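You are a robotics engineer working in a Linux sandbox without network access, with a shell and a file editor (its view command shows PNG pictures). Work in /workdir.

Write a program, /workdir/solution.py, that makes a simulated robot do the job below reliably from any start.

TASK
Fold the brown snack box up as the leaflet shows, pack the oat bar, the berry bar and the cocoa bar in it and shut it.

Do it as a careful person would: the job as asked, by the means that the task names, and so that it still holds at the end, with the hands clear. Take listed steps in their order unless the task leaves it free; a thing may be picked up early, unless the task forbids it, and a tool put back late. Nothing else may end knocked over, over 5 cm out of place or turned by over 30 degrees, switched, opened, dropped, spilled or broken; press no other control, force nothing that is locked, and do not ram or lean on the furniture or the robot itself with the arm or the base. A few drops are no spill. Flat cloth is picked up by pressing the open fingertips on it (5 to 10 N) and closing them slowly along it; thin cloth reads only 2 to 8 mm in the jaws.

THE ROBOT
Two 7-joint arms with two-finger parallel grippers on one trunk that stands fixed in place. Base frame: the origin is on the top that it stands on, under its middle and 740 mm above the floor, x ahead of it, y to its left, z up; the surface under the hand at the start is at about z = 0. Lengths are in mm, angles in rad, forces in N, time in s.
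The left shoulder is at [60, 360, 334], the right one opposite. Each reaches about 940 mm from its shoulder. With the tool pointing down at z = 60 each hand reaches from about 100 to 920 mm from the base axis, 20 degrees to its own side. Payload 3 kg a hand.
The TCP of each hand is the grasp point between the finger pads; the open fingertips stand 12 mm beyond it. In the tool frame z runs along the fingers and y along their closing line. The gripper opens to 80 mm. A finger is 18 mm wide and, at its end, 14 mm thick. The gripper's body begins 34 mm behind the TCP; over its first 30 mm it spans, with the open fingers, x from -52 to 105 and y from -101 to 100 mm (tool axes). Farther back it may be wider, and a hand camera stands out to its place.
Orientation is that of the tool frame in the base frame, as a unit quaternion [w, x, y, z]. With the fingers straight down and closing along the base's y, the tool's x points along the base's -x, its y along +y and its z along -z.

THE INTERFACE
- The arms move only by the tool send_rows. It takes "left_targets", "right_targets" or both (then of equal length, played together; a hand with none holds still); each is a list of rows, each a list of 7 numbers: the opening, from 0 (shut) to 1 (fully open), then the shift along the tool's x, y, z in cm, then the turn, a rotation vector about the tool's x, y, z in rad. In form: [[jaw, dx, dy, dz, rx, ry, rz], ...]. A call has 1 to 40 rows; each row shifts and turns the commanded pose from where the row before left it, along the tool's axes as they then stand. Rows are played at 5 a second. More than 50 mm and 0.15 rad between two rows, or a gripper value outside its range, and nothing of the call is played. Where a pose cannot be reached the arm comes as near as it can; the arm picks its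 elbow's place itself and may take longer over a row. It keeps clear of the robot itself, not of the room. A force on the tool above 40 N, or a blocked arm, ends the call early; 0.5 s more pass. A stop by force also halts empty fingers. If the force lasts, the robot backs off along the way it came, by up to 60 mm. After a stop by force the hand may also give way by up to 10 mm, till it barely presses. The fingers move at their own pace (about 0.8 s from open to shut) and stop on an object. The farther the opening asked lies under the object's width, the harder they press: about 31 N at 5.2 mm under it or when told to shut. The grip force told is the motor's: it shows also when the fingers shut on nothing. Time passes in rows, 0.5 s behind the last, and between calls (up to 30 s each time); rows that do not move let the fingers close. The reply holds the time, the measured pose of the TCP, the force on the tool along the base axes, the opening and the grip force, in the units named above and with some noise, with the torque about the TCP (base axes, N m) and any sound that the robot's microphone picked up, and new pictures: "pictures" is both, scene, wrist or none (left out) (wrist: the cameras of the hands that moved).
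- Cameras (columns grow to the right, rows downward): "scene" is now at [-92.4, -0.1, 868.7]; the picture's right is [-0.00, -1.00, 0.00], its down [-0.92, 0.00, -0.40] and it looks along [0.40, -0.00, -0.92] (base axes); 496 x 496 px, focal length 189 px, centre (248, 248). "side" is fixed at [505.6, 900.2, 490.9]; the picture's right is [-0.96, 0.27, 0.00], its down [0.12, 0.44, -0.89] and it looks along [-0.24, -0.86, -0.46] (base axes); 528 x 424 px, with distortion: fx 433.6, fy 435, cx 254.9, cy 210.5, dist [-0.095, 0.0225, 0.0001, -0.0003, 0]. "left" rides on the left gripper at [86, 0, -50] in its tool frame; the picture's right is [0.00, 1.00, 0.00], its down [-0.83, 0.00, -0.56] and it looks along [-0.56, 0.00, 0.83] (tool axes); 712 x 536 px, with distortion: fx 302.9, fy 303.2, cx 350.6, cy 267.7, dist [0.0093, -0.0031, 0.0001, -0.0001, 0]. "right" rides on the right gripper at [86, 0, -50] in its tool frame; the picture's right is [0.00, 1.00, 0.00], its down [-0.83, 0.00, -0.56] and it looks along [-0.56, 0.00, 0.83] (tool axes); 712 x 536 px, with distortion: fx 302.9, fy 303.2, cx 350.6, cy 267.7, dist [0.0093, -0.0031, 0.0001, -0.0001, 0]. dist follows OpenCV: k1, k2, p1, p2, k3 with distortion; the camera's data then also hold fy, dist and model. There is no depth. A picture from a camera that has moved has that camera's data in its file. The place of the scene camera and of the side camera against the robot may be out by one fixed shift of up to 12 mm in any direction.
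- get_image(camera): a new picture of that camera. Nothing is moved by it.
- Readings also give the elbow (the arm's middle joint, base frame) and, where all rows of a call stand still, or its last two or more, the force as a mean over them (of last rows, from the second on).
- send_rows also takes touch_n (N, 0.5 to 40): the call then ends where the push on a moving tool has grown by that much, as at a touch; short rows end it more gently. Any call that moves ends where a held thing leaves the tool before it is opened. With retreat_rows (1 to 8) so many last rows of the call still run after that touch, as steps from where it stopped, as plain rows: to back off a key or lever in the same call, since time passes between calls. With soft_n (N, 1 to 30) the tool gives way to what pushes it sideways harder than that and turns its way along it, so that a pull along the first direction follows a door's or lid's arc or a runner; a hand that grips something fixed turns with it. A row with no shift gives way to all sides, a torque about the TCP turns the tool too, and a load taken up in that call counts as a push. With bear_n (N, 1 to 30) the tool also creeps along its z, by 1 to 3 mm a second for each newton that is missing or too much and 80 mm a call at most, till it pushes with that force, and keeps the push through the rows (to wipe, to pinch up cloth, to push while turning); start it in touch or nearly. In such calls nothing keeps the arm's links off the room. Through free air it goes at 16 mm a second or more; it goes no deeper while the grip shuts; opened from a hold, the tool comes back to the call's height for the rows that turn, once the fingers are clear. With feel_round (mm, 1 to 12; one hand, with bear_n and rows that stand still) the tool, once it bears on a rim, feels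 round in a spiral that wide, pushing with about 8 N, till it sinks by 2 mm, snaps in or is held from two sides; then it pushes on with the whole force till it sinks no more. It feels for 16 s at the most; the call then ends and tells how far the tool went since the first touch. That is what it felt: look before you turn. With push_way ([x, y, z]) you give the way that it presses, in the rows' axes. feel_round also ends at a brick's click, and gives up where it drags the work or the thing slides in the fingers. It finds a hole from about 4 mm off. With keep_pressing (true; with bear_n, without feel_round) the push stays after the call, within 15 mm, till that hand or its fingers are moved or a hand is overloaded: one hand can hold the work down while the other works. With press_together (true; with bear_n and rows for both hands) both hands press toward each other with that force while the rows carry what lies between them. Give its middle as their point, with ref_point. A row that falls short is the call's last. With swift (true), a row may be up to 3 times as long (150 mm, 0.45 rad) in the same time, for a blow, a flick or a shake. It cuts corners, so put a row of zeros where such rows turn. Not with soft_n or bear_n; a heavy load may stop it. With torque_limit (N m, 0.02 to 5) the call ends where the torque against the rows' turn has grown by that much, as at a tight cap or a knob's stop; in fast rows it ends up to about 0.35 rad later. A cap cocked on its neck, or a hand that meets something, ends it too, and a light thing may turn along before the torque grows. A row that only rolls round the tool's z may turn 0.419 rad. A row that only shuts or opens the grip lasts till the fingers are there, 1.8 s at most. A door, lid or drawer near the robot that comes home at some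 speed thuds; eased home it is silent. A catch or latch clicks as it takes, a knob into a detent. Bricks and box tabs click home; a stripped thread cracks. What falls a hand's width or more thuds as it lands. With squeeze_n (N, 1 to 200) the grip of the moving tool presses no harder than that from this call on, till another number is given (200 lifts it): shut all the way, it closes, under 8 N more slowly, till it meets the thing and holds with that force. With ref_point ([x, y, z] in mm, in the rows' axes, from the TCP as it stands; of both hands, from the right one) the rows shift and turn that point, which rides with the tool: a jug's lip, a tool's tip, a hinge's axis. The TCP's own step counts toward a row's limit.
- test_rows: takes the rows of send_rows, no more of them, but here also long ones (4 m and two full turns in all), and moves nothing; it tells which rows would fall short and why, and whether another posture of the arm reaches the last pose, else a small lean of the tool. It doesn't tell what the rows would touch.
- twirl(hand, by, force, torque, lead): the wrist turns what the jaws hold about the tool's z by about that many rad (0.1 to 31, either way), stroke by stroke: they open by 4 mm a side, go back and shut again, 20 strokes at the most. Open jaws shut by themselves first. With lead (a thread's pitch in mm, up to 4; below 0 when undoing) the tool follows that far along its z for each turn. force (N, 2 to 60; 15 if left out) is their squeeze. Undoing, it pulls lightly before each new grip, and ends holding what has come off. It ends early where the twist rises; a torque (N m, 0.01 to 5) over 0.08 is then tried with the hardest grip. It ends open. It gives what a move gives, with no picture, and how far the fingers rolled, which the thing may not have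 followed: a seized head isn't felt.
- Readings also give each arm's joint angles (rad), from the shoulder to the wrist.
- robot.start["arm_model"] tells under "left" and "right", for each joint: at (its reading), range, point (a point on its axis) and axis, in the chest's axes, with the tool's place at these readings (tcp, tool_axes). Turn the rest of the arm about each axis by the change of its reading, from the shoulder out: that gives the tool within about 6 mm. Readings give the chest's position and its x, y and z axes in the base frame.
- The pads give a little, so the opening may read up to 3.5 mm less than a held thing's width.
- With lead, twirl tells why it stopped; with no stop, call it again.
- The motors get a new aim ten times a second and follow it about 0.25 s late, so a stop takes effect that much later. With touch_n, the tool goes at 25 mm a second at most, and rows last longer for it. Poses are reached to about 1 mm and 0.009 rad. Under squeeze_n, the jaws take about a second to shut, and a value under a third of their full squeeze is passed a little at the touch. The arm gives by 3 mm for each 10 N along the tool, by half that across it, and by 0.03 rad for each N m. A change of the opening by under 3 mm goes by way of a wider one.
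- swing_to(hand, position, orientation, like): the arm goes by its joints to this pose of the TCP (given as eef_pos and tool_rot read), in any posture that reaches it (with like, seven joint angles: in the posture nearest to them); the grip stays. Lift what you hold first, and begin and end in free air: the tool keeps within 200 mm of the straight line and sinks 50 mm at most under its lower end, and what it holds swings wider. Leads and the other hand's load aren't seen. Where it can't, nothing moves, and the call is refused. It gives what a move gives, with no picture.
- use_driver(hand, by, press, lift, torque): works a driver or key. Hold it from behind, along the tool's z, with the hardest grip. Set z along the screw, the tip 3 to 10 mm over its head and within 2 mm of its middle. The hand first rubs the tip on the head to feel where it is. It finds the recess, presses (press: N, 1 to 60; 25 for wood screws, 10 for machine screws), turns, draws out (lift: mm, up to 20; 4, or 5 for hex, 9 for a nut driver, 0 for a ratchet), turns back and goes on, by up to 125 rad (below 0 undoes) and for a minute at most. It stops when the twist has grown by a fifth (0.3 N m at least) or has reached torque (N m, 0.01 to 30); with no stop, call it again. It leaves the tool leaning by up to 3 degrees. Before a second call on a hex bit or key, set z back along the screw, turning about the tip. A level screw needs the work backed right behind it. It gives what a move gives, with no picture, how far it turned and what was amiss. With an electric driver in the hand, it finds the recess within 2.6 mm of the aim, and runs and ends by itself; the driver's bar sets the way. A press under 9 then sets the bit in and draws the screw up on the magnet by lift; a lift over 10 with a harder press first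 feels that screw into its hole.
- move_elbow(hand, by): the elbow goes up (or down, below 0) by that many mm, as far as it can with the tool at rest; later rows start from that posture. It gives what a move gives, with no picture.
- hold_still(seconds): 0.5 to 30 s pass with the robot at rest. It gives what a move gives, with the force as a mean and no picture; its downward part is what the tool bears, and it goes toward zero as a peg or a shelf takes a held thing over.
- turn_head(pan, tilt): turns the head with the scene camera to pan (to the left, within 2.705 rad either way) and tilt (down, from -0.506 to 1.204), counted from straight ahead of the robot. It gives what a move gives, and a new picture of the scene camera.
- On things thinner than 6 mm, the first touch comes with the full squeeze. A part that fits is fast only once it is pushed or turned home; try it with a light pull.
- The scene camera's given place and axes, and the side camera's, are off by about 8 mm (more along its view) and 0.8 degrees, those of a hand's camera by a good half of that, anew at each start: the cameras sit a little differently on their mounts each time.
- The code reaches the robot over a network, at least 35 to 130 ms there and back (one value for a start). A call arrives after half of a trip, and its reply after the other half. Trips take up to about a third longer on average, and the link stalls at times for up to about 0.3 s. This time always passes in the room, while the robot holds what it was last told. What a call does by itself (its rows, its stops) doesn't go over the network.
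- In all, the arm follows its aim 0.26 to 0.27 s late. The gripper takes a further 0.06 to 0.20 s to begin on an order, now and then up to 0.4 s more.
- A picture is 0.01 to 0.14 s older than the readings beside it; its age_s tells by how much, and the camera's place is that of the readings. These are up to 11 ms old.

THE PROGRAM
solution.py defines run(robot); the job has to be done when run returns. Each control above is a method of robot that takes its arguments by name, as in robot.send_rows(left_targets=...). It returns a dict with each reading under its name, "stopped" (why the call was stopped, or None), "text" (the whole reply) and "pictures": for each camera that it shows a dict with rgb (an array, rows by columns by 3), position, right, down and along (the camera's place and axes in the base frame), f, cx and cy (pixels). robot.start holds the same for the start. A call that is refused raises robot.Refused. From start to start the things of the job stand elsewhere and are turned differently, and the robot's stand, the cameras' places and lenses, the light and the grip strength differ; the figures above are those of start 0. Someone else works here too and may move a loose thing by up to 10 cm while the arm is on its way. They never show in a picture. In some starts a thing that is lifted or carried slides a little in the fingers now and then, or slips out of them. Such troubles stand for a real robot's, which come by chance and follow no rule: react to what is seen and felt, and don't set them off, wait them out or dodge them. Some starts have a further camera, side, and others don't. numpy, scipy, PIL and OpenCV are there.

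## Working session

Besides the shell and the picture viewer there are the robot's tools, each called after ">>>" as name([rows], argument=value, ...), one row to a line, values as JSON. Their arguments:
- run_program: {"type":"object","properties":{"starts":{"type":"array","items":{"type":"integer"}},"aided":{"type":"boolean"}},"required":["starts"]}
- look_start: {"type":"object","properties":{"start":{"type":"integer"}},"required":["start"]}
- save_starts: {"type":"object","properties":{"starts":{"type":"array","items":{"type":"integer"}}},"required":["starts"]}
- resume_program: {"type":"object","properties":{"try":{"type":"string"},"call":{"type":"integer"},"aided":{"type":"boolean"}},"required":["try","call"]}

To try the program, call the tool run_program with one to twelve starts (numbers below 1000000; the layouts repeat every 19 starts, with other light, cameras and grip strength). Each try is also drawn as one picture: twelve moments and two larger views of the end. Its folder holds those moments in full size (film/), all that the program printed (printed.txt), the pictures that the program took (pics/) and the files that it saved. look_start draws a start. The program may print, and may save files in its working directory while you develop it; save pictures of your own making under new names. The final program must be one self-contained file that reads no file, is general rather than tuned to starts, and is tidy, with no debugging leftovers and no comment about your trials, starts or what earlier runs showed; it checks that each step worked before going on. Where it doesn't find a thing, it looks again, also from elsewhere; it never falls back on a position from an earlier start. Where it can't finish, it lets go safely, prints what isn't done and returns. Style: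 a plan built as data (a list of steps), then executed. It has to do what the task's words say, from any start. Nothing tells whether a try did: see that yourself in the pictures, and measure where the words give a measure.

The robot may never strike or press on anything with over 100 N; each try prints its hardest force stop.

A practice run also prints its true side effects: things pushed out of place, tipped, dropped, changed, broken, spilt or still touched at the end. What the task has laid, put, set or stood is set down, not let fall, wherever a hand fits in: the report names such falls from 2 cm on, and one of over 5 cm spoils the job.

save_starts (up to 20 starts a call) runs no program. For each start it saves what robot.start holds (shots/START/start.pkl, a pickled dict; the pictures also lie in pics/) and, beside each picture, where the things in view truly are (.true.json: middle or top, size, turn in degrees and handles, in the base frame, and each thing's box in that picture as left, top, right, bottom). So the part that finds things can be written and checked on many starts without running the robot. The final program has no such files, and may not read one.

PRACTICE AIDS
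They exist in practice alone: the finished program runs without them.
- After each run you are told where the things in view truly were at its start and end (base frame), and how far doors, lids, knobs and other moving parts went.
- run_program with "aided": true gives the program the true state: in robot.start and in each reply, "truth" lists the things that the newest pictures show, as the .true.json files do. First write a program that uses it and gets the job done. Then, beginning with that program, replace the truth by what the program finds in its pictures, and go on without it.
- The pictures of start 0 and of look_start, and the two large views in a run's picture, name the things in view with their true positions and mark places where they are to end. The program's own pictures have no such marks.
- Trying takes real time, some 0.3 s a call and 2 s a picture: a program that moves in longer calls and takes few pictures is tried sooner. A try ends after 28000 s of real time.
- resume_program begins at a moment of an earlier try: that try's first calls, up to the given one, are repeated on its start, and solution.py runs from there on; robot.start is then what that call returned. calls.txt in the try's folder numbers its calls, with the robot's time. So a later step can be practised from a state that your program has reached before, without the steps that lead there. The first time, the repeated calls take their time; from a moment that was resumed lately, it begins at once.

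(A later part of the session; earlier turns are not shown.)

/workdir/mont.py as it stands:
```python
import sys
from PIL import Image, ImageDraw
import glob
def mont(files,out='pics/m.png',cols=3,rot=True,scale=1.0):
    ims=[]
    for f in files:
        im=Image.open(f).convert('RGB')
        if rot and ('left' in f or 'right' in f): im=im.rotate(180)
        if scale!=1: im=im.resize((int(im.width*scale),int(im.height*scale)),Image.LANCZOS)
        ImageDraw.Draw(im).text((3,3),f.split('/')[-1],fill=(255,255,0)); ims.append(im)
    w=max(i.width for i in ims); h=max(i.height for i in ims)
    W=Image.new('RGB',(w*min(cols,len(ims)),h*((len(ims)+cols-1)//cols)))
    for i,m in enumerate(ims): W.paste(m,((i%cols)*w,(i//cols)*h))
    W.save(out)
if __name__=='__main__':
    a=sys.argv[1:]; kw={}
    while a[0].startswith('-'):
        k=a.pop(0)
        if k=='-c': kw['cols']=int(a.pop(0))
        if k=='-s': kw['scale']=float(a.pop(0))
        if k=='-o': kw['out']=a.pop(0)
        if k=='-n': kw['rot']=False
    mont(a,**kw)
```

```bash
cd /workdir && cat old/ops_084.py && cat st.py && cat dbg.py && cat mk.sh
```

```text
# ---------------------------------------------------------------- the job

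Edge = namedtuple('Edge', 'azimuth crease length')
EDGES = {'side+': Edge(0, 86.3, 49), 'side-': Edge(180, 86.3, 49), 'front': Edge(90, 91.5, 101), 'back': Edge(-90, 91.5, 261.5),
         'flap': Edge(-90, 312, 41), 'wing+': Edge(0, 82, 41), 'wing-': Edge(180, 82, 41)}


def holding(box, spots, azimuths, leans=(0, -15, -30)):
    """Ways to press the card down with the open fingertips, both on panels that lie flat."""
    flat = {name: abs(R[2, 2]) > 0.995 for name, (R, _) in box.placements().items()}

    def on_card(u, v):
        return any(flat[name] and cv2.pointPolygonTest(np.float32(PANELS[name][3]), (u, v), False) >= 0 for name in PANELS)

    ways = []
    for u, v in spots:
        for az in azimuths:
            tips = [vec(u, v, 0) + a * heading(az) + b * heading(az + 90) for a in (-15, 15) for b in (-62, 62)]
            if all(on_card(*tip[:2]) for tip in tips):
                ways += [Way(hand, 1.0, [box.pose(vec(u, v, z) - R[:, 2] * TIP, R) for z in (70, CARD)], abs(lean) / 10, (u, v, az, lean))
                         for lean in leans for R in [down(az, lean)] for hand in OTHER]
    return ways


FINGERTIP = vec(8.7, 14.3, 0)


def chain(front, top, inner, along):
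    """A point on the inner wall's outside, as distance from the front crease and height."""
    total = front + top + inner
    return (47 * heading(front) + 7.1 * heading(front + top) + along * heading(total) + 1.5 * heading(total - 90) + 1.5 * Y)[:2]


class Lifter:
    """The flat side of the shut fingers, facing the free edge of a panel."""

    def __init__(self, box, edge, along, flipped):
        self.box, self.edge, self.along, self.flipped = box, edge, along, flipped
        self.R = rot(Z, edge.azimuth) @ rot(Y, -1.5) @ rot(X, 4) @ down(180 * flipped)
        self.face = vec(8.7 if flipped else -8.7, 0, TIP)
        self.inward = -box.R @ heading(edge.azimuth)

    def pose(self, out, z):
        """The face's lower edge that far out from the crease and that high."""
        p = heading(self.edge.azimuth) * (self.edge.crease + out) + heading(self.edge.azimuth + 90) * self.along + Z * z
        return self.box.pose(p - self.R @ self.face, self.R)

    def place(self, p, R):
        p = self.box.local(p + R @ self.face)
        return p @ heading(self.edge.azimuth) - self.edge.crease, p[2]

    def arc(self, angle, radius):
        return self.pose(radius * cos(angle) + 1.5 * sin(angle), 1.5 + radius * sin(angle) - 1.5 * cos(angle))


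class Job:
    def __init__(self, robot):
        self.room = Room()
        self.room.easel = (vec(512, -201), 0)
        self.arms = Arms(Loud(robot), self.room)
        self.eyes = Truth(self.arms)

    @property
    def box(self):
        return self.room.box

    def pair(self, workers, holders, extra=lambda worker, holder: 0, ignore=(), force=25):
        worker, holder, room = best_pair(self.room.tracks(workers, ('box',)), self.room.tracks(holders, ignore), extra)
        if worker: print('  pair', round(room), why(self.room, worker), why(self.room, holder))
        if room < LEAST_ROOM:
            raise Trouble('no room for both hands')
        self.arms.begin(worker); self.arms.engaged.add(worker.way.hand)
        self.hold(holder, force=force); self.arms.engaged.discard(worker.way.hand)
        return worker.way.hand, worker.way.detail

    def hold(self, track, begin=True, force=25):
        hand = self.arms.begin(track) if begin else track.way.hand
        p, R = track.way.poses[-1]
        self.arms.move(hand, (p + 4 * Z, R))
        self.arms.move(hand, still=6, bear_n=7, push=-Z)
        self.arms.shift(hand, -3 * Z)
        self.arms.move(hand, still=4, bear_n=force, push=-Z, keep_pressing=True)
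        self.arms.engaged.add(hand)

    def lifting(self, name, alongs, end):
        edge = EDGES[name]
        lifters = [Lifter(self.box, edge, along, flipped) for along in alongs for flipped in (0, 1)]
        return [Way(hand, 0.0, [L.pose(edge.length + 6, 70), L.pose(edge.length + 6, 1), L.pose(*end)],
                    abs(L.along - np.mean(alongs)) / 20 + 3 * L.flipped, (L.along, L.flipped)) for L in lifters for hand in OTHER]

    def catch(self, hand, lifter, push):
        """Rubs the panel's edge up off the table; the first pass only loosens the crease."""
        arms, length, flat, loose = self.arms, lifter.edge.length, None, False
        for attempt in range(6):
            arms.move(hand, lifter.pose(length + 6, 12), lifter.pose(length + 4, 5))
            arms.move(hand, still=7, bear_n=3)
            arms.move(hand, still=8, bear_n=push, push=lifter.inward)
            met, z = lifter.place(*arms.pose(hand)); flat = flat or met
            print(' edge', round(met, 1), round(z, 1), arms.force(hand) @ self.box.R, end='')
            above, rise = (length / 8, np.linspace(0, 0.55 * length, 8)) if loose else (0, np.linspace(0, 12 + length / 4, 7))
            outs = np.sqrt(length ** 2 - (rise + above) ** 2)
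            p, R = arms.aim[hand]
            arms.move(hand, *[(p + lifter.inward * (outs[0] - out) + Z * z, R) for out, z in zip(outs[1:], rise[1:])],
                      bear_n=push, push=lifter.inward)
            out, z = lifter.place(*arms.pose(hand))
            print(' up', vec(out, z), arms.force(hand) @ self.box.R)
            held = -arms.force(hand) @ lifter.inward > 2
            if held and loose:
                return flat
            loose = loose or held
            arms.move(hand, lifter.pose(length + 8, z + 4)); self.eyes.look(hand)
        raise Trouble('the edge slips off the finger')

    def side_wall(self, name, top=155):
        s, arms, edge = (1 if name[-1] == '+' else -1), self.arms, EDGES[name]
        spots = [(-s * d, v) for d in (30, 60) for v in (-60, -30, 0, 30, 60)]
        hand, detail = self.pair(self.lifting(name, (-65, -35, 0, 35, 65), (-30, 30)),
                                   holding(self.box, spots, (0, 25, -25, 180, 155, 205)),
                                   lambda w, h: max(0, abs(w.detail[0] * s - h.detail[1]) - 25) / 3)
        self.eyes.look(hand)
        lifter = Lifter(self.box, edge, *detail)
        self.fold_over(hand, lifter, top)
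        arms.rise(OTHER[hand])

    def lid_ways(self, name):
        box, raised = self.box, self.box.angles['back'] - self.box.angles['floor']
        if name == 'flap':
            ways, spots, azimuths = self.lifting(name, (-30, 0, 30), (-15, 25)), [(u, v) for u in (-15, 0, 15) for v in (-180, -205)], (90, -90)
        else:
            s = 1 if name[-1] == '+' else -1
            ways, azimuths = self.lifting(name, [s * v for v in (-270, -240, -210)], (-25, 12)), (0, 25, -25, 180, 155, 205)
            spots = [(-s * d, v) for d in (30, 55) for v in (-245, -225)]
        def on_lid(u, v, R, angle, above=0):
            T, pivot = rot(X, -angle), vec(0, -91.5, 0)
            R = rot(X, -angle * 0.6) @ R
            p = pivot + T @ (vec(u, v, CARD) - pivot) - R[:, 2] * TIP
            p[2] += above + 54 * abs(R[:, 1] @ T[:, 2])
            return box.pose(p, R)
        holders = [Way(hand, 1.0, [on_lid(u, v, R, raised, 25), on_lid(u, v, R, raised), on_lid(u, v, R, raised / 2), on_lid(u, v, R, 0)], abs(lean) / 10, (u, v, az, lean))
                   for u, v in spots for az in azimuths for lean in (0, -15, -30) for R in [down(az, lean)] for hand in OTHER]
        return ways, holders

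    def lid_part(self, name, top):
        arms, edge = self.arms, EDGES[name]
        ways, holders = self.lid_ways(name)
        worker, holder, room = best_pair(self.room.tracks(ways, ('box',)), self.room.tracks(holders, ('box',)), lambda w, h: 0 if name == 'flap' else max(0, abs(abs(w.detail[0]) + h.detail[1]) - 20) / 3)
        print('  pair', round(room), why(self.room, worker), why(self.room, holder))
        other = arms.begin(holder)
        arms.move(other, *holder.way.poses[1:-1], step=20)
        self.hold(holder, False); self.eyes.look(other, 'scene')
        hand = arms.begin(worker)
        self.eyes.look(hand)
        self.fold_over(hand, Lifter(self.box, edge, *worker.way.detail), top, wait=2 if name == 'flap' else 10)
        p, R = arms.aim[hand]
        arms.move(hand, (p + 30 * Z + 10 * self.box.R @ heading(edge.azimuth), R))
        arms.park(hand)
        arms.move(other, *holder.way.poses[-2::-1], step=20); arms.engaged.discard(other); self.eyes.look(other, 'scene')

    def fold_over(self, hand, lifter, top, push=17, wait=10):
        arms, L = self.arms, lifter.edge.length
        met = self.catch(hand, lifter, push)
        lifter.edge = lifter.edge._replace(crease=lifter.edge.crease + met + 2 - L)
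        path = [lifter.pose(L * cos(a), L * sin(a) - 10) for a in (58, 65, 75)]
        path += [lifter.arc(a, (L - 8) * cos(min(a, 136)) / cos(a) if a > 136 else L - 8) for a in np.linspace(90, top, 2 + int(top - 90) // 12)]
        arms.move(hand, *path[:4], step=8)
        arms.move(hand, *path[4:], step=8); st(self, 'over'); self.eyes.look(hand); arms.wait(wait)
        arms.move(hand, *path[::-1], step=10)
        arms.move(hand, lifter.pose(L * cos(50) + 5, L - 8), lifter.pose(L * cos(50) + 5, L + 30)); self.eyes.look(hand)

    def drag(self, goal):
        arms = self.arms
        for _ in range(6):
            by = np.r_[goal - self.box.xy, 0] * 1.08
            if norm(by) < 8:
                return
            ways = [Way(hand, 0.0, [(p + 65 * Z, R), (p, R), (p + by, R)], norm(vec(u, v)) / 15, (u, v, az))
                    for u in (-60, 0, 60) for v in (-60, 0, 60) for az in range(0, 360, 45) for hand in OTHER
                    for p, R in [self.box.pose((u, v, 17), down(az, -10, 8))]]
            track = arms.choose(ways); print('  drag', why(self.room, track))
            hand = arms.begin(track)
            p, R = track.way.poses[1]
            arms.move(hand, (p + 5 * Z, R))
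            arms.move(hand, still=10, bear_n=9, push=-Z)
            arms.shift(hand, by, step=4, bear_n=9, push=-Z, may_stop=True)
            arms.rise(hand); self.eyes.look(hand, 'scene')

    def carry(self, goal, walls, z=34):
        arms, box = self.arms, self.box
        count = int(max(abs(goal.yaw - box.yaw) / 4, norm(goal.xy - box.xy) / 12)) + 1
        stops = [Box(box.xy + (goal.xy - box.xy) * k / count, box.yaw + (goal.yaw - box.yaw) * k / count) for k in range(count + 1)]
        for b in stops[1:]: b.xy[0] -= max(0, box.moved(b.xy, b.yaw).outline()[:, 0].max() - 410)
        sparse = [stops[round(k)] for k in np.linspace(0, count, 5)]
        grips = [(s * 89, v, az) for s in walls for v in (-50, 0, 50) for az in (90, -90)]
        ways = [Way(hand, 0.5, [box.pose((u, v, 85), down(az))] + [b.pose((u, v, z), down(az)) for b in sparse], abs(v) / 20 + max(0, *(-np.sign(BASE[hand][1]) * b.at(u, v, 0)[1] - 100 for b in sparse)) / 4, (u, v, az))
                for u, v, az in grips for hand in OTHER]
        ways = [w for w in ways if min(norm((p - BASE[w.hand])[:2]) for p, _ in w.poses) > 260]
        track = arms.choose(ways, ('box',)); print('  carry', why(self.room, track))
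        hand = arms.begin(track); u, v, az = track.way.detail
        arms.move(hand, track.way.poses[1])
        arms.grip(hand, 0.0)
        arms.move(hand, *[b.pose((u, v, z), down(az)) for b in stops[1:]], may_stop=True)
        arms.grip(hand, 0.5); self.room.box = box.moved(goal.xy, goal.yaw)
        arms.rise(hand); self.eyes.look(hand, 'scene')

    def ear_ways(self, name, top):
        su, sv = (1 if name[-1] == '+' else -1), (1 if name.startswith('front') else -1)

        start = self.box.angles[name] - 20

        def peg(angle, az, z=10):
            R = rot(Y, 6 * su * cos(max(angle, 0))) @ down(az)
            along, normal = -su * sin(angle) * X + sv * cos(angle) * Y, -su * cos(angle) * X - sv * sin(angle) * Y
            reach = np.abs(normal @ R) @ vec(8.7, 14.3, 0) + 1.5
            radius = np.interp(angle, (30, 90, 160), (62 + 3 * sv, 42, 32))
            tip = vec(su * 86.3, sv * 88, z + np.interp(angle, (45, 90), (0, 5))) + along * radius - normal * reach
            return self.box.pose(tip - R[:, 2] * TIP, R)

        ways = [Way(hand, 0.0, [peg(start, az, 70), peg(start, az), peg(50, az), peg(top, az)], abs(wrap(az, 180)) / 3, (az,))
                for az in (0, 15, -15, 180, 165, 195) for hand in OTHER]
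        spots = [(u, v) for u in (-50, -20, 0, 20, 50) for v in (-210, -170, -115, -50, 0, 50, 115, 145, 170) if 130 < norm(vec(u - su * 88, v - sv * 88)) < 280]
        return (ways, holding(self.box, spots, range(0, 360, 45), (0, -20)),
                lambda w, h: max(0, norm(vec(h.detail[0] - su * 88, h.detail[1] - sv * 88)) - 180) / 10), peg

    def ear(self, name, top=140, wait=10):
        arms = self.arms
        options, peg = self.ear_ways(name, top)
        hand, detail = self.pair(*options)
        path = [peg(a, *detail) for a in np.linspace(self.box.angles[name] - 20, top, 14)]
        arms.move(hand, *path[:6], step=25); st(self, 'part'); self.eyes.look(hand); arms.move(hand, *path[6:], step=25); st(self, 'over'); self.eyes.look(hand); arms.wait(wait)
        arms.move(hand, *path[:6:-2]); arms.rise(hand); arms.rise(OTHER[hand]); self.eyes.look(hand)

    def fork(self, u, az, inner, outer, z):
        """Jaws along v, their pads that far outside the front crease."""
        return (*self.box.pose((u, 91.5 + (inner + outer) / 2, z + TIP), down(az)), (outer - inner) / 80)

    def fork_ways(self):
        return [Way(hand, 0.5, [self.fork(u, az, out, out + 40, z)[:2] for out, z in ((65, 110), (65, 72), (-25, 50), (-30, 20))], abs(u) / 10, (u, az))
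                for u in (-48, -25, 0, 25, 48) for az in (0, 180) for hand in OTHER]

    def front_wall(self):
        arms = self.arms
        hand, detail = self.pair(self.lifting('front', (-12, 0, 12), (-42, 50)),
                                 holding(self.box, [(u, -58) for u in (-20, 0, 20)], (-90,), (0,)), ignore=('box',))
        self.eyes.look(hand)
        lifter = Lifter(self.box, EDGES['front'], *detail); L = 101
        self.catch(hand, lifter, 12); self.eyes.look(hand)
        arms.move(hand, *[lifter.pose(L * cos(a), L * sin(a) - 14) for a in (55, 68, 80, 88)], step=10); st(self); self.eyes.look(hand)
        over = [lifter.pose(*chain(80, t, t / 5, 35)) for t in (30, 42, 54, 66, 78)]
        arms.move(hand, *over[:3], step=8); st(self); self.eyes.look(hand)
        arms.move(hand, *over[3:], step=8); st(self); self.eyes.look(hand); arms.wait(2)
        arms.move(hand, *over[3:0:-1], lifter.pose(10, 85), lifter.pose(35, 85), lifter.pose(45, 115), step=15); self.eyes.look(hand)
        arms.rise(OTHER[hand])

    def roll_over(self):
        arms = self.arms
        hand, (u, az) = self.pair(self.fork_ways(), holding(self.box, [(u, v) for u in (-20, 0, 20) for v in (-118, -170)], (90, -90), (0, -20)),
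                                  lambda w, h: abs(h.detail[1] + 118) / 8)
        self.eyes.look(hand)
        def go(*points, **kw):
            arms.move(hand, *[self.fork(u, az, *p) for p in points], step=8, **kw); st(self); self.eyes.look(hand)
        def behind(*angles):
            out, z = chain(*angles, 36); return out + 14.3, out + 54.3, z
        f, t, i = (self.box.angles[n] for n in ('front', 'top', 'inner'))
        first = behind(f, t, i)
        arms.move(hand, self.fork(u, az, first[0] + 12, first[1] + 12, first[2]))
        go(first, behind((f + 83) / 2, t + 3, i + 1), behind(83, t + 12, i + 4))
        go(behind(84, 72, 13), behind(85, 80, 15))
        go((-23, 9, 44), (-23, 5, 38))
        go((-25, 2, 28), (-26, 2, 20))
        go((-17, 2, 20))
        arms.move(hand, self.fork(u, az, -3.5, -3.5, 20), still=3); st(self); self.eyes.look(hand)
        arms.grip(hand, 0.4); arms.rise(hand); arms.grip(hand, 0.0)
        arms.move(hand, self.box.pose((u, 88, 70), down(az))); arms.move(hand, still=10, bear_n=20); self.eyes.look(hand)
        arms.rise(hand); arms.rise(OTHER[hand])

    def tipped(self, u, az, angle, z=36):
        """A hand on the front wall, with the tray tipped that far about the back crease."""
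        R, pivot = rot(X, angle), vec(0, -91.5, 1.5)
        return self.box.pose(pivot + R @ (vec(u, 88, z) - pivot), R @ down(az))

    def back_wall(self, end=0, top=90):
        arms = self.arms
        ways = [Way(hand, 0.5, [self.tipped(u, az, 0, 85)] + [self.tipped(u, az, a) for a in (0, 30, 60, 90)], abs(u) / 10, (u, az))
                for u in (-30, 0, 30) for az in (0, 180) for hand in OTHER]
        track = arms.choose(ways, ('box',)); print('  tip', why(self.room, track))
        hand = arms.begin(track); u, az = track.way.detail
        arms.move(hand, track.way.poses[1]); arms.grip(hand, 0.0); st(self)
        for part in ((0, 45), (45, top)):
            arms.move(hand, *[self.tipped(u, az, a) for a in np.linspace(*part, 9)[1:]]); st(self); self.eyes.look(hand, 'scene')
        arms.wait(10)
        arms.move(hand, *[self.tipped(u, az, a) for a in np.linspace(top, end, 15)[1:]])
        arms.grip(hand, 0.5); arms.move(hand, self.tipped(u, az, end, 85)); self.eyes.look(hand, 'scene')

    def pusher(self, back, lid, reach, tilt, u, az, lean, off=0, up=0):
        """The open jaws behind the lid, the front finger's inner edge that far from the lid's crease."""
        a = back + lid
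        R = rot(X, tilt) @ rot(Y, lean) @ down(az)
        normal, along, across = rot(X, -a) @ -Z, rot(X, -a) @ -Y, rot(X, tilt) @ Y
        edge = vec(u, -91.5, 1.5) + rot(X, -back) @ (-47 * Y) + normal * (1.5 + 8.7 * abs(normal @ R[:, 0]))
        if a < 60:
            edge += 174.5 * along + rot(X, tilt - 15) @ (-11 * Z) - 14.3 * across + vec(0, -off, up)
        else:
            edge += reach * along + normal * 14.3 * max(0, -normal @ across)
        return self.box.pose(edge - 40 * across - R[:, 2] * TIP, R)

    def tucker(self, v, z, u, lean=0):
        """The shut fingers before the flap; v and z are those of the lower edge that faces it."""
        R = down(90, lean)
        return self.box.pose(vec(u, v, z) - R @ vec(-8.7, 0, TIP), R)

    def shut_ways(self):
        box, b0 = self.box, self.box.angles['back']
        self.path = path = [(b0, 0, 0, 45), (b0 + 12, 2, 0, 45), (b0 + 24, 3, 0, 45), (68, 6, 150, 45), (80, 14, 148, 45), (88, 26, 120, 45), (90, 38, 68, 45), (90, 48, 66, 45), (90, 59, 67, 42), (90, 65, 68, 39)]
        workers = [Way('right', 1.0, [self.pusher(*path[0], *d, 25, 75), self.pusher(*path[0], *d, 25)] + [self.pusher(*p, *d) for p in path[3::2]], abs(d[0]) / 4 + d[2] / 2, d)
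                   for d in [(u, az, lean) for u in (-20, 0, 20) for az in (0, 180) for lean in (0, 10, 20)]]
        holders = [Way('left', 0.0, [self.tucker(v, z, u, lean) for v, z in ((125, 80), (105, 40), (93.5, 40))], abs(u) / 10, (u, lean))
                   for u in (-20, 0, 20) for lean in (30, 35)]
        return workers, holders

    def shut(self):
        arms = self.arms
        workers, holders = self.shut_ways(); path = self.path
        worker, holder, room = best_pair(self.room.tracks(workers, ('box',)), self.room.tracks(holders, ('box',)))
        print('  pair', round(room), why(self.room, worker), why(self.room, holder))
        hand, d = arms.begin(worker), worker.way.detail; arms.engaged.add(hand)
        arms.move(arms.begin(holder), *holder.way.poses[1:], step=20); arms.engaged.clear()
        arms.move(hand, self.pusher(*path[0], *d, 25))
        for part in (path[:4], path[4:6], path[6:8]):
            arms.move(hand, *[self.pusher(*p, *d) for p in part], step=12); st(self); self.eyes.look(hand, 'left')
        arms.move('left', self.tucker(140, 45, 0, 30), self.tucker(140, 125, 0, 25)); st(self); self.eyes.look(hand, 'left')
        arms.move(hand, *[self.pusher(*p, *d) for p in path[8:]], step=6); st(self); self.eyes.look(hand, 'left')
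        return d

    def on_flap(self, lid, flap, off=0, reach=22):
        a = 90 - lid
        p = vec(-91.5, 48.5, 0) + 173 * heading(a) + reach * heading(a - flap) + (1.5 + off) * heading(a - flap + 90)
        return self.tucker(p[0], p[1], 0, 25)

    def tuck(self, d):
        arms = self.arms
        def show(): st(self); self.eyes.look('left', 'right')
        l, f = self.box.angles['lid'] + self.box.angles['back'] - 90, self.box.angles['flap']
        arms.move('left', self.on_flap(l, f, 25, 50), self.on_flap(l, f, 10))
        for part in (np.linspace(f, 80, 4), np.linspace(80, 102, 4)):
            arms.move('left', *[self.on_flap(l, a) for a in part], step=5); show()
        arms.move('left', *[self.on_flap(a, 103) for a in np.linspace(l, 80, 5)[1:]], step=5); show()
        arms.move('right', self.pusher(90, 79, 68, 31.5, *d), step=3); show()
        arms.shift('left', self.box.R @ vec(0, 15, 6), step=8); show()
        arms.move('right', self.pusher(90, 85, 68, 30, *d), self.pusher(90, 90, 68, 29.5, *d), step=3); show()
        arms.rise('left', 120); arms.wait(5)
        arms.shift('right', self.box.R @ vec(0, -30, 110)); show(); arms.wait(20); self.eyes.look('left', 'right', 'scene')
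import sys
exec(open('core.py').read()+open('arms.py').read()+open('ways.py').read())
def why(room,t):
    g=room.gaps(t.way.hand,t.Q,t.way.jaw,False)[1]; g['box']=g['box'][:2]; return t.way.hand[0]+str(t.way.detail).replace(' ','')+''.join(f'{k[:2]}{v.min():.0f}' for k,v in g.items() if v.min()<22)
_eg=easel_gap
def easel_gap(P,r,xy,yaw): return np.minimum(_eg(P,r,(xy[0],-236),0),_eg(P,r,(xy[0],110),0))
room=Room(); room.easel=(vec(512,0),0)
S={'side+':81,'side-':81}; EARS=['front ear+','back ear+','back ear-','front ear-']
TRAY={n:88 for n in ('side+','side-','front ear+','front ear-','back ear+','back ear-','front','top','inner')}
def pair(w,h,extra=lambda a,b:0,ignore=(),pressed=None):
    H=room.tracks(h,ignore); b=room.box
    if pressed: room.box=pressed
    Ws=room.tracks(w); W,Hh,r=best_pair(Ws,H,extra)
    out=f'{r:.0f} '+(why(room,W)+' ' if W else f'({len(Ws)},{len(H)})'); room.box=b
    return out+(why(room,Hh) if W else '')
def ev(op,x,y,yaw=0):
    def B(a): room.box=Box((x,y),yaw,a); return room.box
    if op=='side+': return pair(*side_ways(B({}),op))
    if op=='side-': return pair(*side_ways(B({'side+':81}),op))
    if 'ear' in op: return pair(*ear_ways(B({**S,**{e:86 for e in EARS[:EARS.index(op)]}}),op,-20,160))
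    if op=='front': return pair(*front_ways(B({**S,**{e:86 for e in EARS}})),ignore=('box',))
    if op=='fork': return pair(*fork_ways(B({**S,**{e:86 for e in EARS},'front':51,'top':32})))
    if op=='back':
        T=room.tracks(tipping_ways(B(TRAY))); return f'{T[0].room:.0f} '+why(room,T[0]) if T else '-'
    if op in('flap','wing+','wing-'):
        b=B({**TRAY,'back':33,'flap':0 if op=='flap' else 60,'wing+':92 if op=='wing-' else 0}); return pair(*lid_part_ways(b,op),ignore=('box',),pressed=lid_pressed(b))
    if op=='shut': return pair(*shutting_ways(B({**TRAY,'back':30,'flap':60,'wing+':92,'wing-':92}),30))
if __name__=='__main__':
    for op,xs,ys,*yaw in eval(sys.argv[1]):
        for x in xs: print(op,x,' | '.join(f'{y}: '+ev(op,x,y,*yaw) for y in ys),flush=True)

import time,atexit
SPENT={}; T0=time.time()
atexit.register(lambda: print('real',round(time.time()-T0),SPENT))

np.set_printoptions(suppress=True,precision=1,linewidth=200)
NAMES={'left side':'side+','right side':'side-','left front ear':'front ear+','right front ear':'front ear-','left back ear':'back ear+','right back ear':'back ear-','front wall':'front','wall top':'top','inner wall':'inner','back wall':'back','lid':'lid','lid flap':'flap','left lid wing':'wing+','right lid wing':'wing-'}
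class Loud:
    def __init__(s,r): s.r=r; s.start=r.start; s.Refused=r.Refused
    def __getattr__(s,n):
        def f(**k):
            t=time.time(); r=getattr(s.r,n)(**k); T=SPENT.setdefault(n,[0,0]); T[0]+=1; T[1]=round(T[1]+time.time()-t,1)
            if n!='get_image':
              for l in r['text'].split('\n'):
                if not l.startswith(('left_','right_','left joints','right joints','clock','chest','head','stops so far','hardest')) and 'changed by as much' not in l: print('   >',l[:200])
            if n=='swing_to' and np.abs(np.array(r[k['hand']+'_joint angles'])-k['like']).max()>0.08: print('   swing off',(np.array(r[k['hand']+'_joint angles'])-k['like']).round(2).tolist())
            return r
        return f
class Truth:
    def __init__(s,arms):
        s.arms=arms; s.room=arms.room; s.things={}; s.tilt=0; s.told={}; s.note(arms.robot.start)
    def note(s,r):
        piv=[]; box=s.room.box=s.room.box.folded({})
        for t in r.get('truth') or []:
            n=t['name'].replace('brown snack box','').strip(); s.things[n]=t
            if n=='leaflet': s.room.easel=(np.array(t['centre'][:2]),t['yaw']+90)
            if n=='': box.yaw=(t['yaw']+360)%360-180; s.tilt=t['tilt']; box.angles['floor']=s.tilt; box.xy=np.array(t['centre'][:2])+91.5*(1-cos(s.tilt))*box.R[:2,1]; piv.append((vec(0,0,0),t['centre']))
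            if n in NAMES: box.angles[NAMES[n]]=t['now']
            if n.endswith(' bar') or (n=='battery pack' and t['centre'][0]<600): s.room.things[n]=(rot(Z,t['yaw']),vec(*t['centre']),vec(*t['size'])/2)
        if piv and s.tilt<1:
            T=Box(angles=box.angles).placements()
            for t in r['truth']:
                n=NAMES.get(t['name'].replace('brown snack box','').strip())
                if n in ('side+','side-','front','back','lid','flap','top','inner') and (n in ('side+','side-','front','back') or abs(t['pivot'][2])<3):
                    R,o=T[n]; piv.append((o+R@vec(*PANELS[n][1],1.5),t['pivot']))
            if len(piv)>3:
                a=np.array([p[0][:2] for p in piv]); b=np.array([p[1][:2] for p in piv]); za=(a-a.mean(0))@[1,1j]; zb=(b-b.mean(0))@[1,1j]
                yaw=np.degrees(np.angle((zb*za.conj()).sum()))
                if abs(yaw-box.yaw)<0.7: box.yaw=yaw; box.xy=b.mean(0)-rot(Z,yaw)[:2,:2]@a.mean(0)
    def look(s,*cams):
        seen=[]
        for cam in cams or ('scene',):
            r=s.arms.robot.get_image(camera=cam); s.note(r); seen+=[NAMES.get(t['name'].replace('brown snack box','').strip()) for t in r['truth']]
        box=s.room.box
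        print('   BOX',box.xy,round(box.yaw,1),f'tilt {s.tilt}' if s.tilt else '',*[f"{n.replace('front ear','fe').replace('back ear','be')}{'' if n in seen else '?'}={a:.0f}" for n,a in box.angles.items() if abs(a-s.told.get(n,0))>1.5])
        s.told.update({n:a for n,a in box.angles.items() if abs(a-s.told.get(n,0))>1.5})
def st(j,tag=''):
    a=j.arms; print(tag,*[f"| {h[0]} {j.box.local(a.pose(h)[0])} F {a.force(h)@j.box.R} w {a.width(h)}" for h in OTHER if h not in a.engaged])
def why(room,t):
    g=room.gaps(t.way.hand,t.Q,t.way.jaw,False)[1]; return t.way.hand,t.way.detail,{k:round(v.min()) for k,v in g.items() if v.min()<25}
cat core.py arms.py dbg.py ops.py > solution.py; cat >> solution.py
```

```bash
cd /workdir && tail -60 solution.py; ls runs | tail -30; ls runs/057*; ls old
```

```text
        R = rot(X, tilt) @ rot(Y, lean) @ down(az)
        normal, along, across = rot(X, -a) @ -Z, rot(X, -a) @ -Y, rot(X, tilt) @ Y
        edge = vec(u, -91.5, 1.5) + rot(X, -back) @ (-47 * Y) + normal * (1.5 + 8.7 * abs(normal @ R[:, 0]))
        if a < 60:
            edge += 174.5 * along + rot(X, tilt - 15) @ (-11 * Z) - 14.3 * across + vec(0, -off, up)
        else:
            edge += reach * along + normal * 14.3 * max(0, -normal @ across)
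        return self.box.pose(edge - 40 * across - R[:, 2] * TIP, R)

    def tucker(self, v, z, u, lean=0):
        """The shut fingers before the flap; v and z are those of the lower edge that faces it."""
        R = down(90, lean)
        return self.box.pose(vec(u, v, z) - R @ vec(-8.7, 0, TIP), R)

    def shut_ways(self):
        box, b0 = self.box, self.box.angles['back']
        self.path = path = [(b0, 0, 0, 45), (b0 + 12, 2, 0, 45), (b0 + 24, 3, 0, 45), (68, 6, 150, 45), (80, 14, 148, 45), (88, 26, 120, 45), (90, 38, 68, 45), (90, 48, 66, 45), (90, 59, 67, 42), (90, 65, 68, 39)]
        workers = [Way('right', 1.0, [self.pusher(*path[0], *d, 25, 75), self.pusher(*path[0], *d, 25)] + [self.pusher(*p, *d) for p in path[3::2]], abs(d[0]) / 4 + d[2] / 2, d)
                   for d in [(u, az, lean) for u in (-20, 0, 20) for az in (0, 180) for lean in (0, 10, 20)]]
        holders = [Way('left', 0.0, [self.tucker(v, z, u, lean) for v, z in ((125, 80), (105, 40), (93.5, 40))], abs(u) / 10, (u, lean))
                   for u in (-20, 0, 20) for lean in (30, 35)]
        return workers, holders

    def shut(self):
        arms = self.arms
        workers, holders = self.shut_ways(); path = self.path
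        worker, holder, room = best_pair(self.room.tracks(workers, ('box',)), self.room.tracks(holders, ('box',)))
        print('  pair', round(room), why(self.room, worker), why(self.room, holder))
        hand, d = arms.begin(worker), worker.way.detail; arms.engaged.add(hand)
        arms.move(arms.begin(holder), *holder.way.poses[1:], step=20); arms.engaged.clear()
        arms.move(hand, self.pusher(*path[0], *d, 25))
        for part in (path[:4], path[4:6], path[6:8]):
            arms.move(hand, *[self.pusher(*p, *d) for p in part], step=12); st(self); self.eyes.look(hand, 'left')
        arms.move('left', self.tucker(140, 45, 0, 30), self.tucker(140, 125, 0, 25)); st(self); self.eyes.look(hand, 'left')
        arms.move(hand, *[self.pusher(*p, *d) for p in path[8:]], step=6); st(self); self.eyes.look(hand, 'left')
        return d

    def on_flap(self, lid, flap, off=0, reach=22):
        a = 90 - lid
        p = vec(-91.5, 48.5, 0) + 173 * heading(a) + reach * heading(a - flap) + (1.5 + off) * heading(a - flap + 90)
        return self.tucker(p[0], p[1], 0, 25)

    def tuck(self, d):
        arms = self.arms
        def show(): st(self); self.eyes.look('left', 'right')
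        l, f = self.box.angles['lid'] + self.box.angles['back'] - 90, self.box.angles['flap']
        arms.move('left', self.on_flap(l, f, 25, 50), self.on_flap(l, f, 10))
        for part in (np.linspace(f, 80, 4), np.linspace(80, 102, 4)):
            arms.move('left', *[self.on_flap(l, a) for a in part], step=5); show()
        arms.move('left', *[self.on_flap(a, 103) for a in np.linspace(l, 80, 5)[1:]], step=5); show()
        arms.move('right', self.pusher(90, 79, 68, 31.5, *d), step=3); show()
        arms.shift('left', self.box.R @ vec(0, 15, 6), step=8); show()
        arms.move('right', self.pusher(90, 85, 68, 30, *d), self.pusher(90, 90, 68, 29.5, *d), step=3); show()
        arms.rise('left', 120); arms.wait(5)
        arms.shift('right', self.box.R @ vec(0, -30, 110)); show(); arms.wait(20); self.eyes.look('left', 'right', 'scene')
def run(robot):
    j=Job(robot); a=j.arms
    j.room.box=Box(angles={'side-':88,'front ear-':90,'front ear+':90,'back ear-':85})
    j.eyes.look('scene','left','right')
    j.room.wall=-640; j.tuck(j.shut())
055_start8
056_start8
057_start8
058_start8
059_start8
060_start8
061_start8
062_start8
063_start8
064_start8
065_start8
066_start8
067_start8
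068_start8
069_start8
070_start8
071_start8
072_start8
073_start8
074_start8
075_start8
076_start8
077_start8
078_start8
079_start8
080_start8
081_start8
082_start8
083_start8
084_start8
calls.txt
film
film.png
pics
printed.txt
solution.py
bot.py
core.py
ops.py
ops_084.py
s1.py
s2.py
stn.py
v1
```

```bash
cd /workdir && time python3 st.py "[('back',(270,288,305),(-20,20,60)),('flap',(265,280,295),(200,235)),('wing+',(220,236,255),(170,195,220)),('wing-',(285,300),(180,205,230)),('shut',(285,300),(30,50,80))]"
```

```text
back 270 -20: - | 20: 28 l(30,0) | 60: 14 l(30,180)jo14
back 288 -20: 27 r(30,180) | 20: 26 l(0,0) | 60: 28 r(30,180)
back 305 -20: 28 r(30,180) | 20: 28 l(0,0) | 60: 28 l(30,180)
flap 265 200: 8 r(30,0)jo8 l(-15,-180,90,0) | 235: 18 r(30,0)jo18 l(-15,-180,90,0)
flap 280 200: 11 r(30,0)jo11 l(-15,-180,90,0) | 235: 24 r(30,0) l(-15,-180,90,0)
flap 295 200: 17 r(30,0)jo17 l(-15,-180,90,0) | 235: 26 r(30,0) l(-15,-180,90,0)
wing+ 220 170: 19 r(-270,1) l(-55,-225,0,-15)bo9 | 195: 19 r(-270,1) l(-55,-225,0,-15)bo9 | 220: 10 r(-240,1) l(-55,-225,25,-15)bo8
wing+ 236 170: 12 r(-270,1)ea19 l(-55,-245,0,-15)bo11 | 195: 19 r(-270,1)ea19 l(-55,-225,0,-15)bo9 | 220: 10 l(-240,1)ea19 r(-55,-225,25,-15)bo8
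wing+ 255 170: 2 r(-240,1)ea2 l(-55,-225,0,-15)bo9 | 195: 2 r(-240,1)ea2 l(-55,-225,0,-15)bo9 | 220: 2 l(-240,1)ea2 r(-55,-245,25,-15)bo10
wing- 285 180: 12 r(210,1) l(55,-225,205,-30)bo15ea12 | 205: 11 r(270,0)jo16ma11 l(55,-245,155,-30)bo3ea12 | 230: 12 r(210,1)ma16 l(55,-225,205,-30)bo15ea12
wing- 300 180: 11 r(240,0)ma11 l(30,-245,205,-30)bo5ea20 | 205: 11 l(270,0)ma16 r(30,-245,155,-30)bo-5ea20 | 230: 15 r(210,1) l(30,-245,180,-30)bo4ea18
shut 285 30: 2 r(0,180,10)jo2wa18 l20jo2 | 50: -999 (19,0) | 80: -999 (18,0)
shut 300 30: 11 r(0,180,10)jo11wa18 l20jo11 | 50: 6 r(0,180,10)jo11 l20jo6 | 80: 2 r(0,180,10)jo7 l20jo2
real	0m45.369s
user	0m39.905s
sys	0m4.965s
```

```bash
cd /workdir && sed -n '/^def run/,$p' runs/057_start8/solution.py; diff <(sed -n '/def ear_ways/,/def fork/p' runs/057_start8/solution.py) <(sed -n '/def ear_ways/,/def fork/p' old/ops_084.py); cat runs/057_start8/printed.txt | head -60; sed -n '/^def run/,$p' runs/056_start8/solution.py
```

```text
def run(robot):
    j=Job(robot); j.eyes.look('scene','left','right')
    j.carry(Box((284,-60),0),(1,-1))
    j.front_wall()
    j.eyes.look('scene','side')
1c1
<     def ear_ways(self, name, top, radius=40):
---
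>     def ear_ways(self, name, top):
4,8c4
<         def peg(angle, R, z=16):
<             normal = -su * cos(angle) * X - sv * sin(angle) * Y
<             reach = np.abs(normal @ R) @ vec(9.5, 16, 0) + 1.5
<             p = vec(su * (88 - radius * sin(angle)), sv * (88 + radius * cos(angle)), z + TIP) - normal * reach
<             return self.box.pose(p, R)
---
>         start = self.box.angles[name] - 20
10,11c6,15
<         ways = [Way(hand, 0.0, [peg(-20, R, 70), peg(-20, R), peg(50, R), peg(top, R)], abs(lean) / 3, (az, lean))
<                 for az in range(0, 360, 30) for lean in (0, 12, -12) for R in [down(az, lean)] for hand in OTHER]
---
>         def peg(angle, az, z=10):
>             R = rot(Y, 6 * su * cos(max(angle, 0))) @ down(az)
>             along, normal = -su * sin(angle) * X + sv * cos(angle) * Y, -su * cos(angle) * X - sv * sin(angle) * Y
>             reach = np.abs(normal @ R) @ vec(8.7, 14.3, 0) + 1.5
>             radius = np.interp(angle, (30, 90, 160), (62 + 3 * sv, 42, 32))
>             tip = vec(su * 86.3, sv * 88, z + np.interp(angle, (45, 90), (0, 5))) + along * radius - normal * reach
>             return self.box.pose(tip - R[:, 2] * TIP, R)
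> 
>         ways = [Way(hand, 0.0, [peg(start, az, 70), peg(start, az), peg(50, az), peg(top, az)], abs(wrap(az, 180)) / 3, (az,))
>                 for az in (0, 15, -15, 180, 165, 195) for hand in OTHER]
20,22c24,26
<         path = [peg(a, down(*detail)) for a in np.linspace(-20, top, 13)]
<         arms.move(hand, *path, step=25); st(self, 'over'); self.eyes.look(hand); arms.wait(wait)
<         arms.move(hand, *path[:4:-2]); arms.rise(hand); arms.rise(OTHER[hand]); self.eyes.look(hand)
---
>         path = [peg(a, *detail) for a in np.linspace(self.box.angles[name] - 20, top, 14)]
>         arms.move(hand, *path[:6], step=25); st(self, 'part'); self.eyes.look(hand); arms.move(hand, *path[6:], step=25); st(self, 'over'); self.eyes.look(hand); arms.wait(wait)
>         arms.move(hand, *path[:6:-2]); arms.rise(hand); arms.rise(OTHER[hand]); self.eyes.look(hand)
24c28
<     def fork(self, u, az, out, z, gap):
---
>     def fork(self, u, az, inner, outer, z):
   BOX [273.3  -0.1] -0.1 tilt 0 {'side+': 76, 'side-': 76, 'front ear+': 87, 'front ear-': 85, 'back ear+': 86, 'back ear-': 85}
  carry ('right', (89, 0, -90), {})
   BOX [288.8 -58.3] -0.0 tilt 0 {'side+': 79, 'side-': 76, 'front ear+': 87, 'front ear-': 85, 'back ear+': 86, 'back ear-': 85}
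  pair 17 ('left', (-12, 0), {'joints': 24}) ('right', (0, -58, -90, 0), {'joints': 23, 'box': 12})
   swing off [-0.08, -0.0, 0.08, 0.0, 0.0, 0.0, -0.0]
   swing off [-0.09, -0.0, 0.09, 0.0, -0.03, -0.0, 0.02]
   BOX [288.9 -58.3] -0.0 tilt 0 {'side+': 79, 'side-': 76, 'front ear+': 87, 'front ear-': 85, 'back ear+': 86, 'back ear-': 85}
 edge 99.1 1.0 [2.6 8.4 5. ] up [82.2 50.8] [ 0.  -0.7 -0.2]
   BOX [288.9 -58.3] -0.0 tilt 0 {'side+': 79, 'side-': 76, 'front ear+': 87, 'front ear-': 85, 'back ear+': 86, 'back ear-': 85}
 edge 99.3 1.0 [-0.2  5.8  4.6] up [82.6 54.8] [ 0.4  2.7 -0.9]
   BOX [288.8 -58. ] 0.0 tilt 0 {'side+': 79, 'side-': 76, 'front ear+': 87, 'front ear-': 85, 'back ear+': 86, 'back ear-': 85, 'front': 25, 'top': 10, 'inner': 8}
 | l [ 13.   99.6 100.5] F [-0.5  1.   1.6] w 0.2 | r [  0.6 -58.9  15.1] F [-1.7 -4.2 25.3] w 79.6
   BOX [289.2 -58. ] -0.0 tilt 0 {'side+': 79, 'side-': 76, 'front ear+': 87, 'front ear-': 85, 'back ear+': 86, 'back ear-': 85, 'front': 60, 'top': 50, 'inner': 11}
 | l [12.3 68.7 92. ] F [1.3 0.4 2.3] w 0.2 | r [  0.4 -58.8  15.1] F [-1.2 -2.6 24.1] w 79.6
   BOX [289.2 -58. ] -0.0 tilt 0 {'side+': 79, 'side-': 76, 'front ear+': 87, 'front ear-': 89, 'back ear+': 86, 'back ear-': 85, 'front': 78, 'top': 55, 'inner': 11}
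 | l [12.4 57.3 63.1] F [-0.4 -1.   3.5] w 0.2 | r [  0.5 -58.8  15.1] F [-0.5 -1.7 23.3] w 79.6
   BOX [289.2 -58. ] -0.0 tilt 0 {'side+': 88, 'side-': 88, 'front ear+': 94, 'front ear-': 99, 'back ear+': 86, 'back ear-': 85, 'front': 79, 'top': 87, 'inner': 14}
   BOX [289.2 -58. ] -0.0 tilt 0 {'side+': 79, 'side-': 79, 'front ear+': 88, 'front ear-': 85, 'back ear+': 86, 'back ear-': 85, 'front': 43, 'top': 49, 'inner': 2}
   BOX [289.2 -58.2] -0.0 tilt 0 {'side+': 79, 'side-': 79, 'front ear+': 88, 'front ear-': 85, 'back ear+': 86, 'back ear-': 85, 'front': 43, 'top': 49, 'inner': 2}
real 211 {'get_image': [14, 22.3], 'swing_to': [6, 14.3], 'send_rows': [25, 68.5], 'hold_still': [1, 5.1]}
def run(robot):
    j=Job(robot); j.eyes.look('scene','left','right')
    j.carry(Box((276,0),0),(1,-1))
    j.ear('back ear+',160,1); j.ear('back ear-',160,1)
    j.eyes.look('scene','left','right')
```

```bash
cd /workdir && for r in 066 076 077 078; do echo == $r; sed -n '/^def run/,$p' runs/${r}_start8/solution.py; done; cat runs/084_start8/printed.txt; grep -n "slide_leaflet" -A28 old/ops.py | head -60
```

```text
== 066
def run(robot):
    j=Job(robot); j.eyes.look('scene','left','right'); a=j.arms; h='left'
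    a.jaw[h]=0
    for k in range(3):
        a.shift(h,-3*Z,still=2); st(j); j.eyes.look(h)
    a.grip(h,0.4); j.eyes.look(h); a.rise(h); j.eyes.look(h); a.grip(h,0)
    R=a.aim[h][1]
    a.move(h,(j.box.at(25,88,70),R)); a.move(h,still=10,bear_n=20); st(j); j.eyes.look(h)
    a.rise(h,120); j.eyes.look(h,'scene')
== 076
def run(robot):
    j=Job(robot); a=j.arms
    j.room.box=Box(angles={'side-':88,'front ear-':90,'front ear+':90,'back ear-':85})
    j.eyes.look('scene','left','right'); a.rise('right')
    j.carry(Box((288,25),0),(1,-1))
    j.back_wall(end=50)
    a.wait(3); j.eyes.look('scene')
    j.slide(Box((280,245),0),[(u,v) for u in (-15,15) for v in (-200,-225,-250)])
    j.lid_part('flap',108)
== 077
def run(robot):
    j=Job(robot); a=j.arms
    j.room.box=Box(angles={'side-':88,'front ear-':90,'front ear+':90,'back ear-':85})
    j.eyes.look('scene','left','right')
    j.carry(Box((280,235),0),(1,-1))
    j.lid_part('flap',108)
    j.carry(Box((240,195),0),(1,-1))
    j.lid_part('wing+',157)
    j.carry(Box((300,205),0),(1,-1))
    j.lid_part('wing-',157)
== 078
def run(robot):
    j=Job(robot); a=j.arms
    j.room.box=Box(angles={'side-':88,'front ear-':90,'front ear+':90,'back ear-':85})
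    j.eyes.look('scene','left','right')
    j.carry(Box((308,-5),0),(1,-1))
    j.shut()
   BOX [305.8  -3.2] 0.0  side+=90 side-=90 fe+?=90 fe-=90 be+=86 be-=84 front=89 top=85 inner=94 back=30 lid=-2 wing-=90
  pair 34 ('right', (0, 180, 20), {'box': -8}) ('left', (0, 30), {})
 | l [ -1.4 108.   45.4] F [-0.6 -0.2 -0.2] w 0.1 | r [   3.6 -201.8  166.2] F [-0.1 -0.5  0. ] w 79.5
   BOX [306.4  -2.6] 0.3  be+=88 back=69 lid=4 flap=58 wing+=87
 | l [ -1.4 107.4  45.4] F [-0.7 -0.4 -0.9] w 0.1 | r [  3.8 -88.5 141.4] F [ 0.6 -0.5  0.6] w 79.6
   BOX [306.8  -2.5] 0.7  be+=90 be-=90 back=90 lid=23
 | l [ -0.9 107.5  45.5] F [-0.5  1.9 -0.1] w 0.1 | r [  4.8 -82.2  75. ] F [-0.4 -2.2  0. ] w 79.4
   BOX [306.9  -2.3] 0.7  lid=47
 | l [ -0.1 154.1 132. ] F [ 0.2  0.1 -0.9] w 0.1 | r [  4.9 -82.   75.4] F [ 0.2 -1.1  1.9] w 79.8
   BOX [306.4  -1.1] 0.9 
 | l [  1.3 152.7 131.8] F [-0.3  0.2  0.1] w 0.1 | r [  4.3 -69.6  65.1] F [-0.8 -0.8  0.7] w 79.8
   BOX [305.4   5.4] 1.0  lid=62
 | l [  0.9  89.5 121. ] F [1.6 2.3 0. ] w 0.1 | r [  4.9 -76.5  65.1] F [-0.3 -0.6  1. ] w 79.4
   BOX [305.4   4.9] 0.9  flap=77
 | l [ -0.5  83.3 114.9] F [1.6 3.5 0.5] w 0.1 | r [  5.  -76.1  65.3] F [-1.  -2.   1.4] w 79.4
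   BOX [304.7   4.2] 1.5  back=89 lid=64 flap=95
 | l [ 0.1 93.1 64.7] F [-0.5  1.8  0.4] w 0.1 | r [  5.1 -74.9  64.8] F [-0.4 -2.7  0.4] w 79.9
   BOX [304.2   2.3] 1.8  back=86 lid=81 flap=90
 | l [ 1.2 95.2 64.5] F [-0.6  2.  -1.1] w 0.1 | r [  4.8 -66.5  56. ] F [-0.2 -3.2  3.2] w 79.6
   BOX [303.9   3.6] 1.8  flap=93
 | l [  1.2 108.2  70.8] F [ 0.4 -0.2  0.1] w 0.1 | r [  5.  -67.   55.7] F [ 0.8 -1.4  1.8] w 79.6
   BOX [303.9   4.8] 2.0  flap=90
 | l [  1.3 107.   70.6] F [-0.2 -0.3 -0.2] w 0.1 | r [  3.7 -64.7  42.6] F [ 0.3 -0.   2.2] w 79.8
   BOX [302.7   6.2] 2.1  lid=93 flap=87
 | l [  2.4 105.1 119.5] F [-0.  -0.9  0. ] w 0.1 | r [  6.  -96.9 151.9] F [-0.4  1.1  0. ] w 79.8
   BOX [302.7   6.2] 2.1 
   BOX [302.7   6.2] 2.1 
real 96 {'get_image': [30, 36.8], 'send_rows': [18, 34.6], 'swing_to': [3, 6.3], 'hold_still': [2, 17.3]}
44:def slide_leaflet(b,h,c1,yaw1):
45-    c,yaw=b.room.easel; side=1 if h=='left' else -1
46-    if b.jaw[h]!=0.6: b.grip(h,0.6)
47-    up,at,to,off=leaf_grip(c,yaw,side,back=70),leaf_grip(c,yaw,side),leaf_grip(c1,yaw1,side),leaf_grip(c1,yaw1,side,back=70)
48-    b.reach(h,up); b.bx(h); b.go(h,at,step=15); b.grip(h,0)
49-    b.go(h,to,step=8); b.grip(h,0.6); b.go(h,off,step=15); b.bx(); print(b.things['leaflet'])
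50-def drag(b,h,u,v,az,goal,n=9,step=4):
51-    R=rot(Z,az)@rot(Y,10)@rot(X,8)@down(0); b.rise(h)
52-    if b.jaw[h]: b.grip(h,0)
53-    for k in range(6):
54-        delta=np.r_[goal-b.box.xy,0]*1.08
55-        if np.linalg.norm(delta)<9: break
56-        p,Rw=b.P(u,v,17,R); b.reach(h,b.P(u,v,85,R),(p,Rw),(p+delta,Rw)); b.go(h,b.P(u,v,22,R)); b.go(h,still=10,bear_n=n,way=-Z)
57-        b.lenient=True; b.go(h,(b.aim[h][0]+delta,Rw),step=step,bear_n=n,way=-Z); b.lenient=False; b.rise(h); b.bx(h)
58-def fold_ear(b,h,su,sv,flip,hu,hv,haz,top=140,r=45,z=36):
59-    def at(a,z=z):
60-        R=rot(Z,su*sv*a)@down(90*sv+180*flip)
61-        return b.P(su*(86.3-r*sin(a)),sv*(88+r*cos(a)),z,R)
62-    path=[at(a) for a in list(range(0,top,7))+[top]]; way=[at(0,85)]+path[::4]+path[-1:]
63-    hold(b,OTHER[h],hu,hv,haz,(way,0.3))
64-    b.grip(h,0.4); b.reach(h,*way); b.go(h,at(0)); b.grip(h,0); b.st('ear')
65-    b.go(h,*path); b.st('rolled'); b.bx(h); b.last=b.r.hold_still(seconds=10)
66-    b.go(h,*path[::-1][:9]); b.grip(h,0.25); b.rise(h); b.bx(h)
67-
68-def both(b,w,still=0,**kw):
69-    rows={h:b.rows(h,w[h],1000)+[[b.jaw[h],0,0,0,0,0,0]]*still for h in w}
70-    n=max(map(len,rows.values()))
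71-    for h in rows: rows[h]+=[[b.jaw[h],0,0,0,0,0,0]]*(n-len(rows[h]))
72-    for i in range(0,n,40):
```

```bash
cd /workdir && ls shots/8 shots/8/pics && python3 mont.py -c 2 -s 1 shots/8/pics/*scene.png shots/8/pics/*left.png shots/17/pics/*scene.png shots/17/pics/*right.png && cat shots/8/pics/*scene.true.json | python3 -c "
import json,sys
for t in json.load(sys.stdin): print(t)" | cut -c1-330 | head -30; cat dev.py
```

```text
shots/8:
pics
start.pkl

shots/8/pics:
000_left.json
000_left.png
000_left.true.json
000_right.json
000_right.png
000_right.true.json
000_scene.json
000_scene.png
000_scene.true.json
000_side.json
000_side.png
000_side.true.json
time_s
things
import numpy as np, json, cv2, pickle, glob, os
from PIL import Image
def loadpic(path):
    c=json.load(open(path+'.json')); c={k:(np.array(v) if isinstance(v,list) else v) for k,v in c.items()}
    c['rgb']=np.array(Image.open(path+'.png').convert('RGB')); return c
def project(c,P):
    P=np.asarray(P,float); d=P-c['position']
    z=d@c['along']; x=(d@c['right'])/z; y=(d@c['down'])/z
    if 'dist' in c:
        k1,k2,p1,p2,k3=c['dist']; r2=x*x+y*y; k=1+k1*r2+k2*r2*r2+k3*r2**3
        x,y=x*k+2*p1*x*y+p2*(r2+2*x*x), y*k+p1*(r2+2*y*y)+2*p2*x*y
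    return np.stack([c['f']*x+c['cx'],c.get('fy',c['f'])*y+c['cy']],-1),z
def ortho(c,o,yaw,xr,yr,z,res):
    xs=np.arange(xr[0],xr[1],res); ys=np.arange(yr[0],yr[1],res)
    X,Y=np.meshgrid(xs,ys,indexing='ij')
    cs,sn=np.cos(yaw),np.sin(yaw)
    P=np.stack([o[0]+cs*X-sn*Y,o[1]+sn*X+cs*Y,np.full_like(X,z)],-1)
    uv,d=project(c,P); uv[d<1]=-10
    return cv2.remap(c['rgb'],uv[...,0].astype('f4'),uv[...,1].astype('f4'),cv2.INTER_CUBIC)
```

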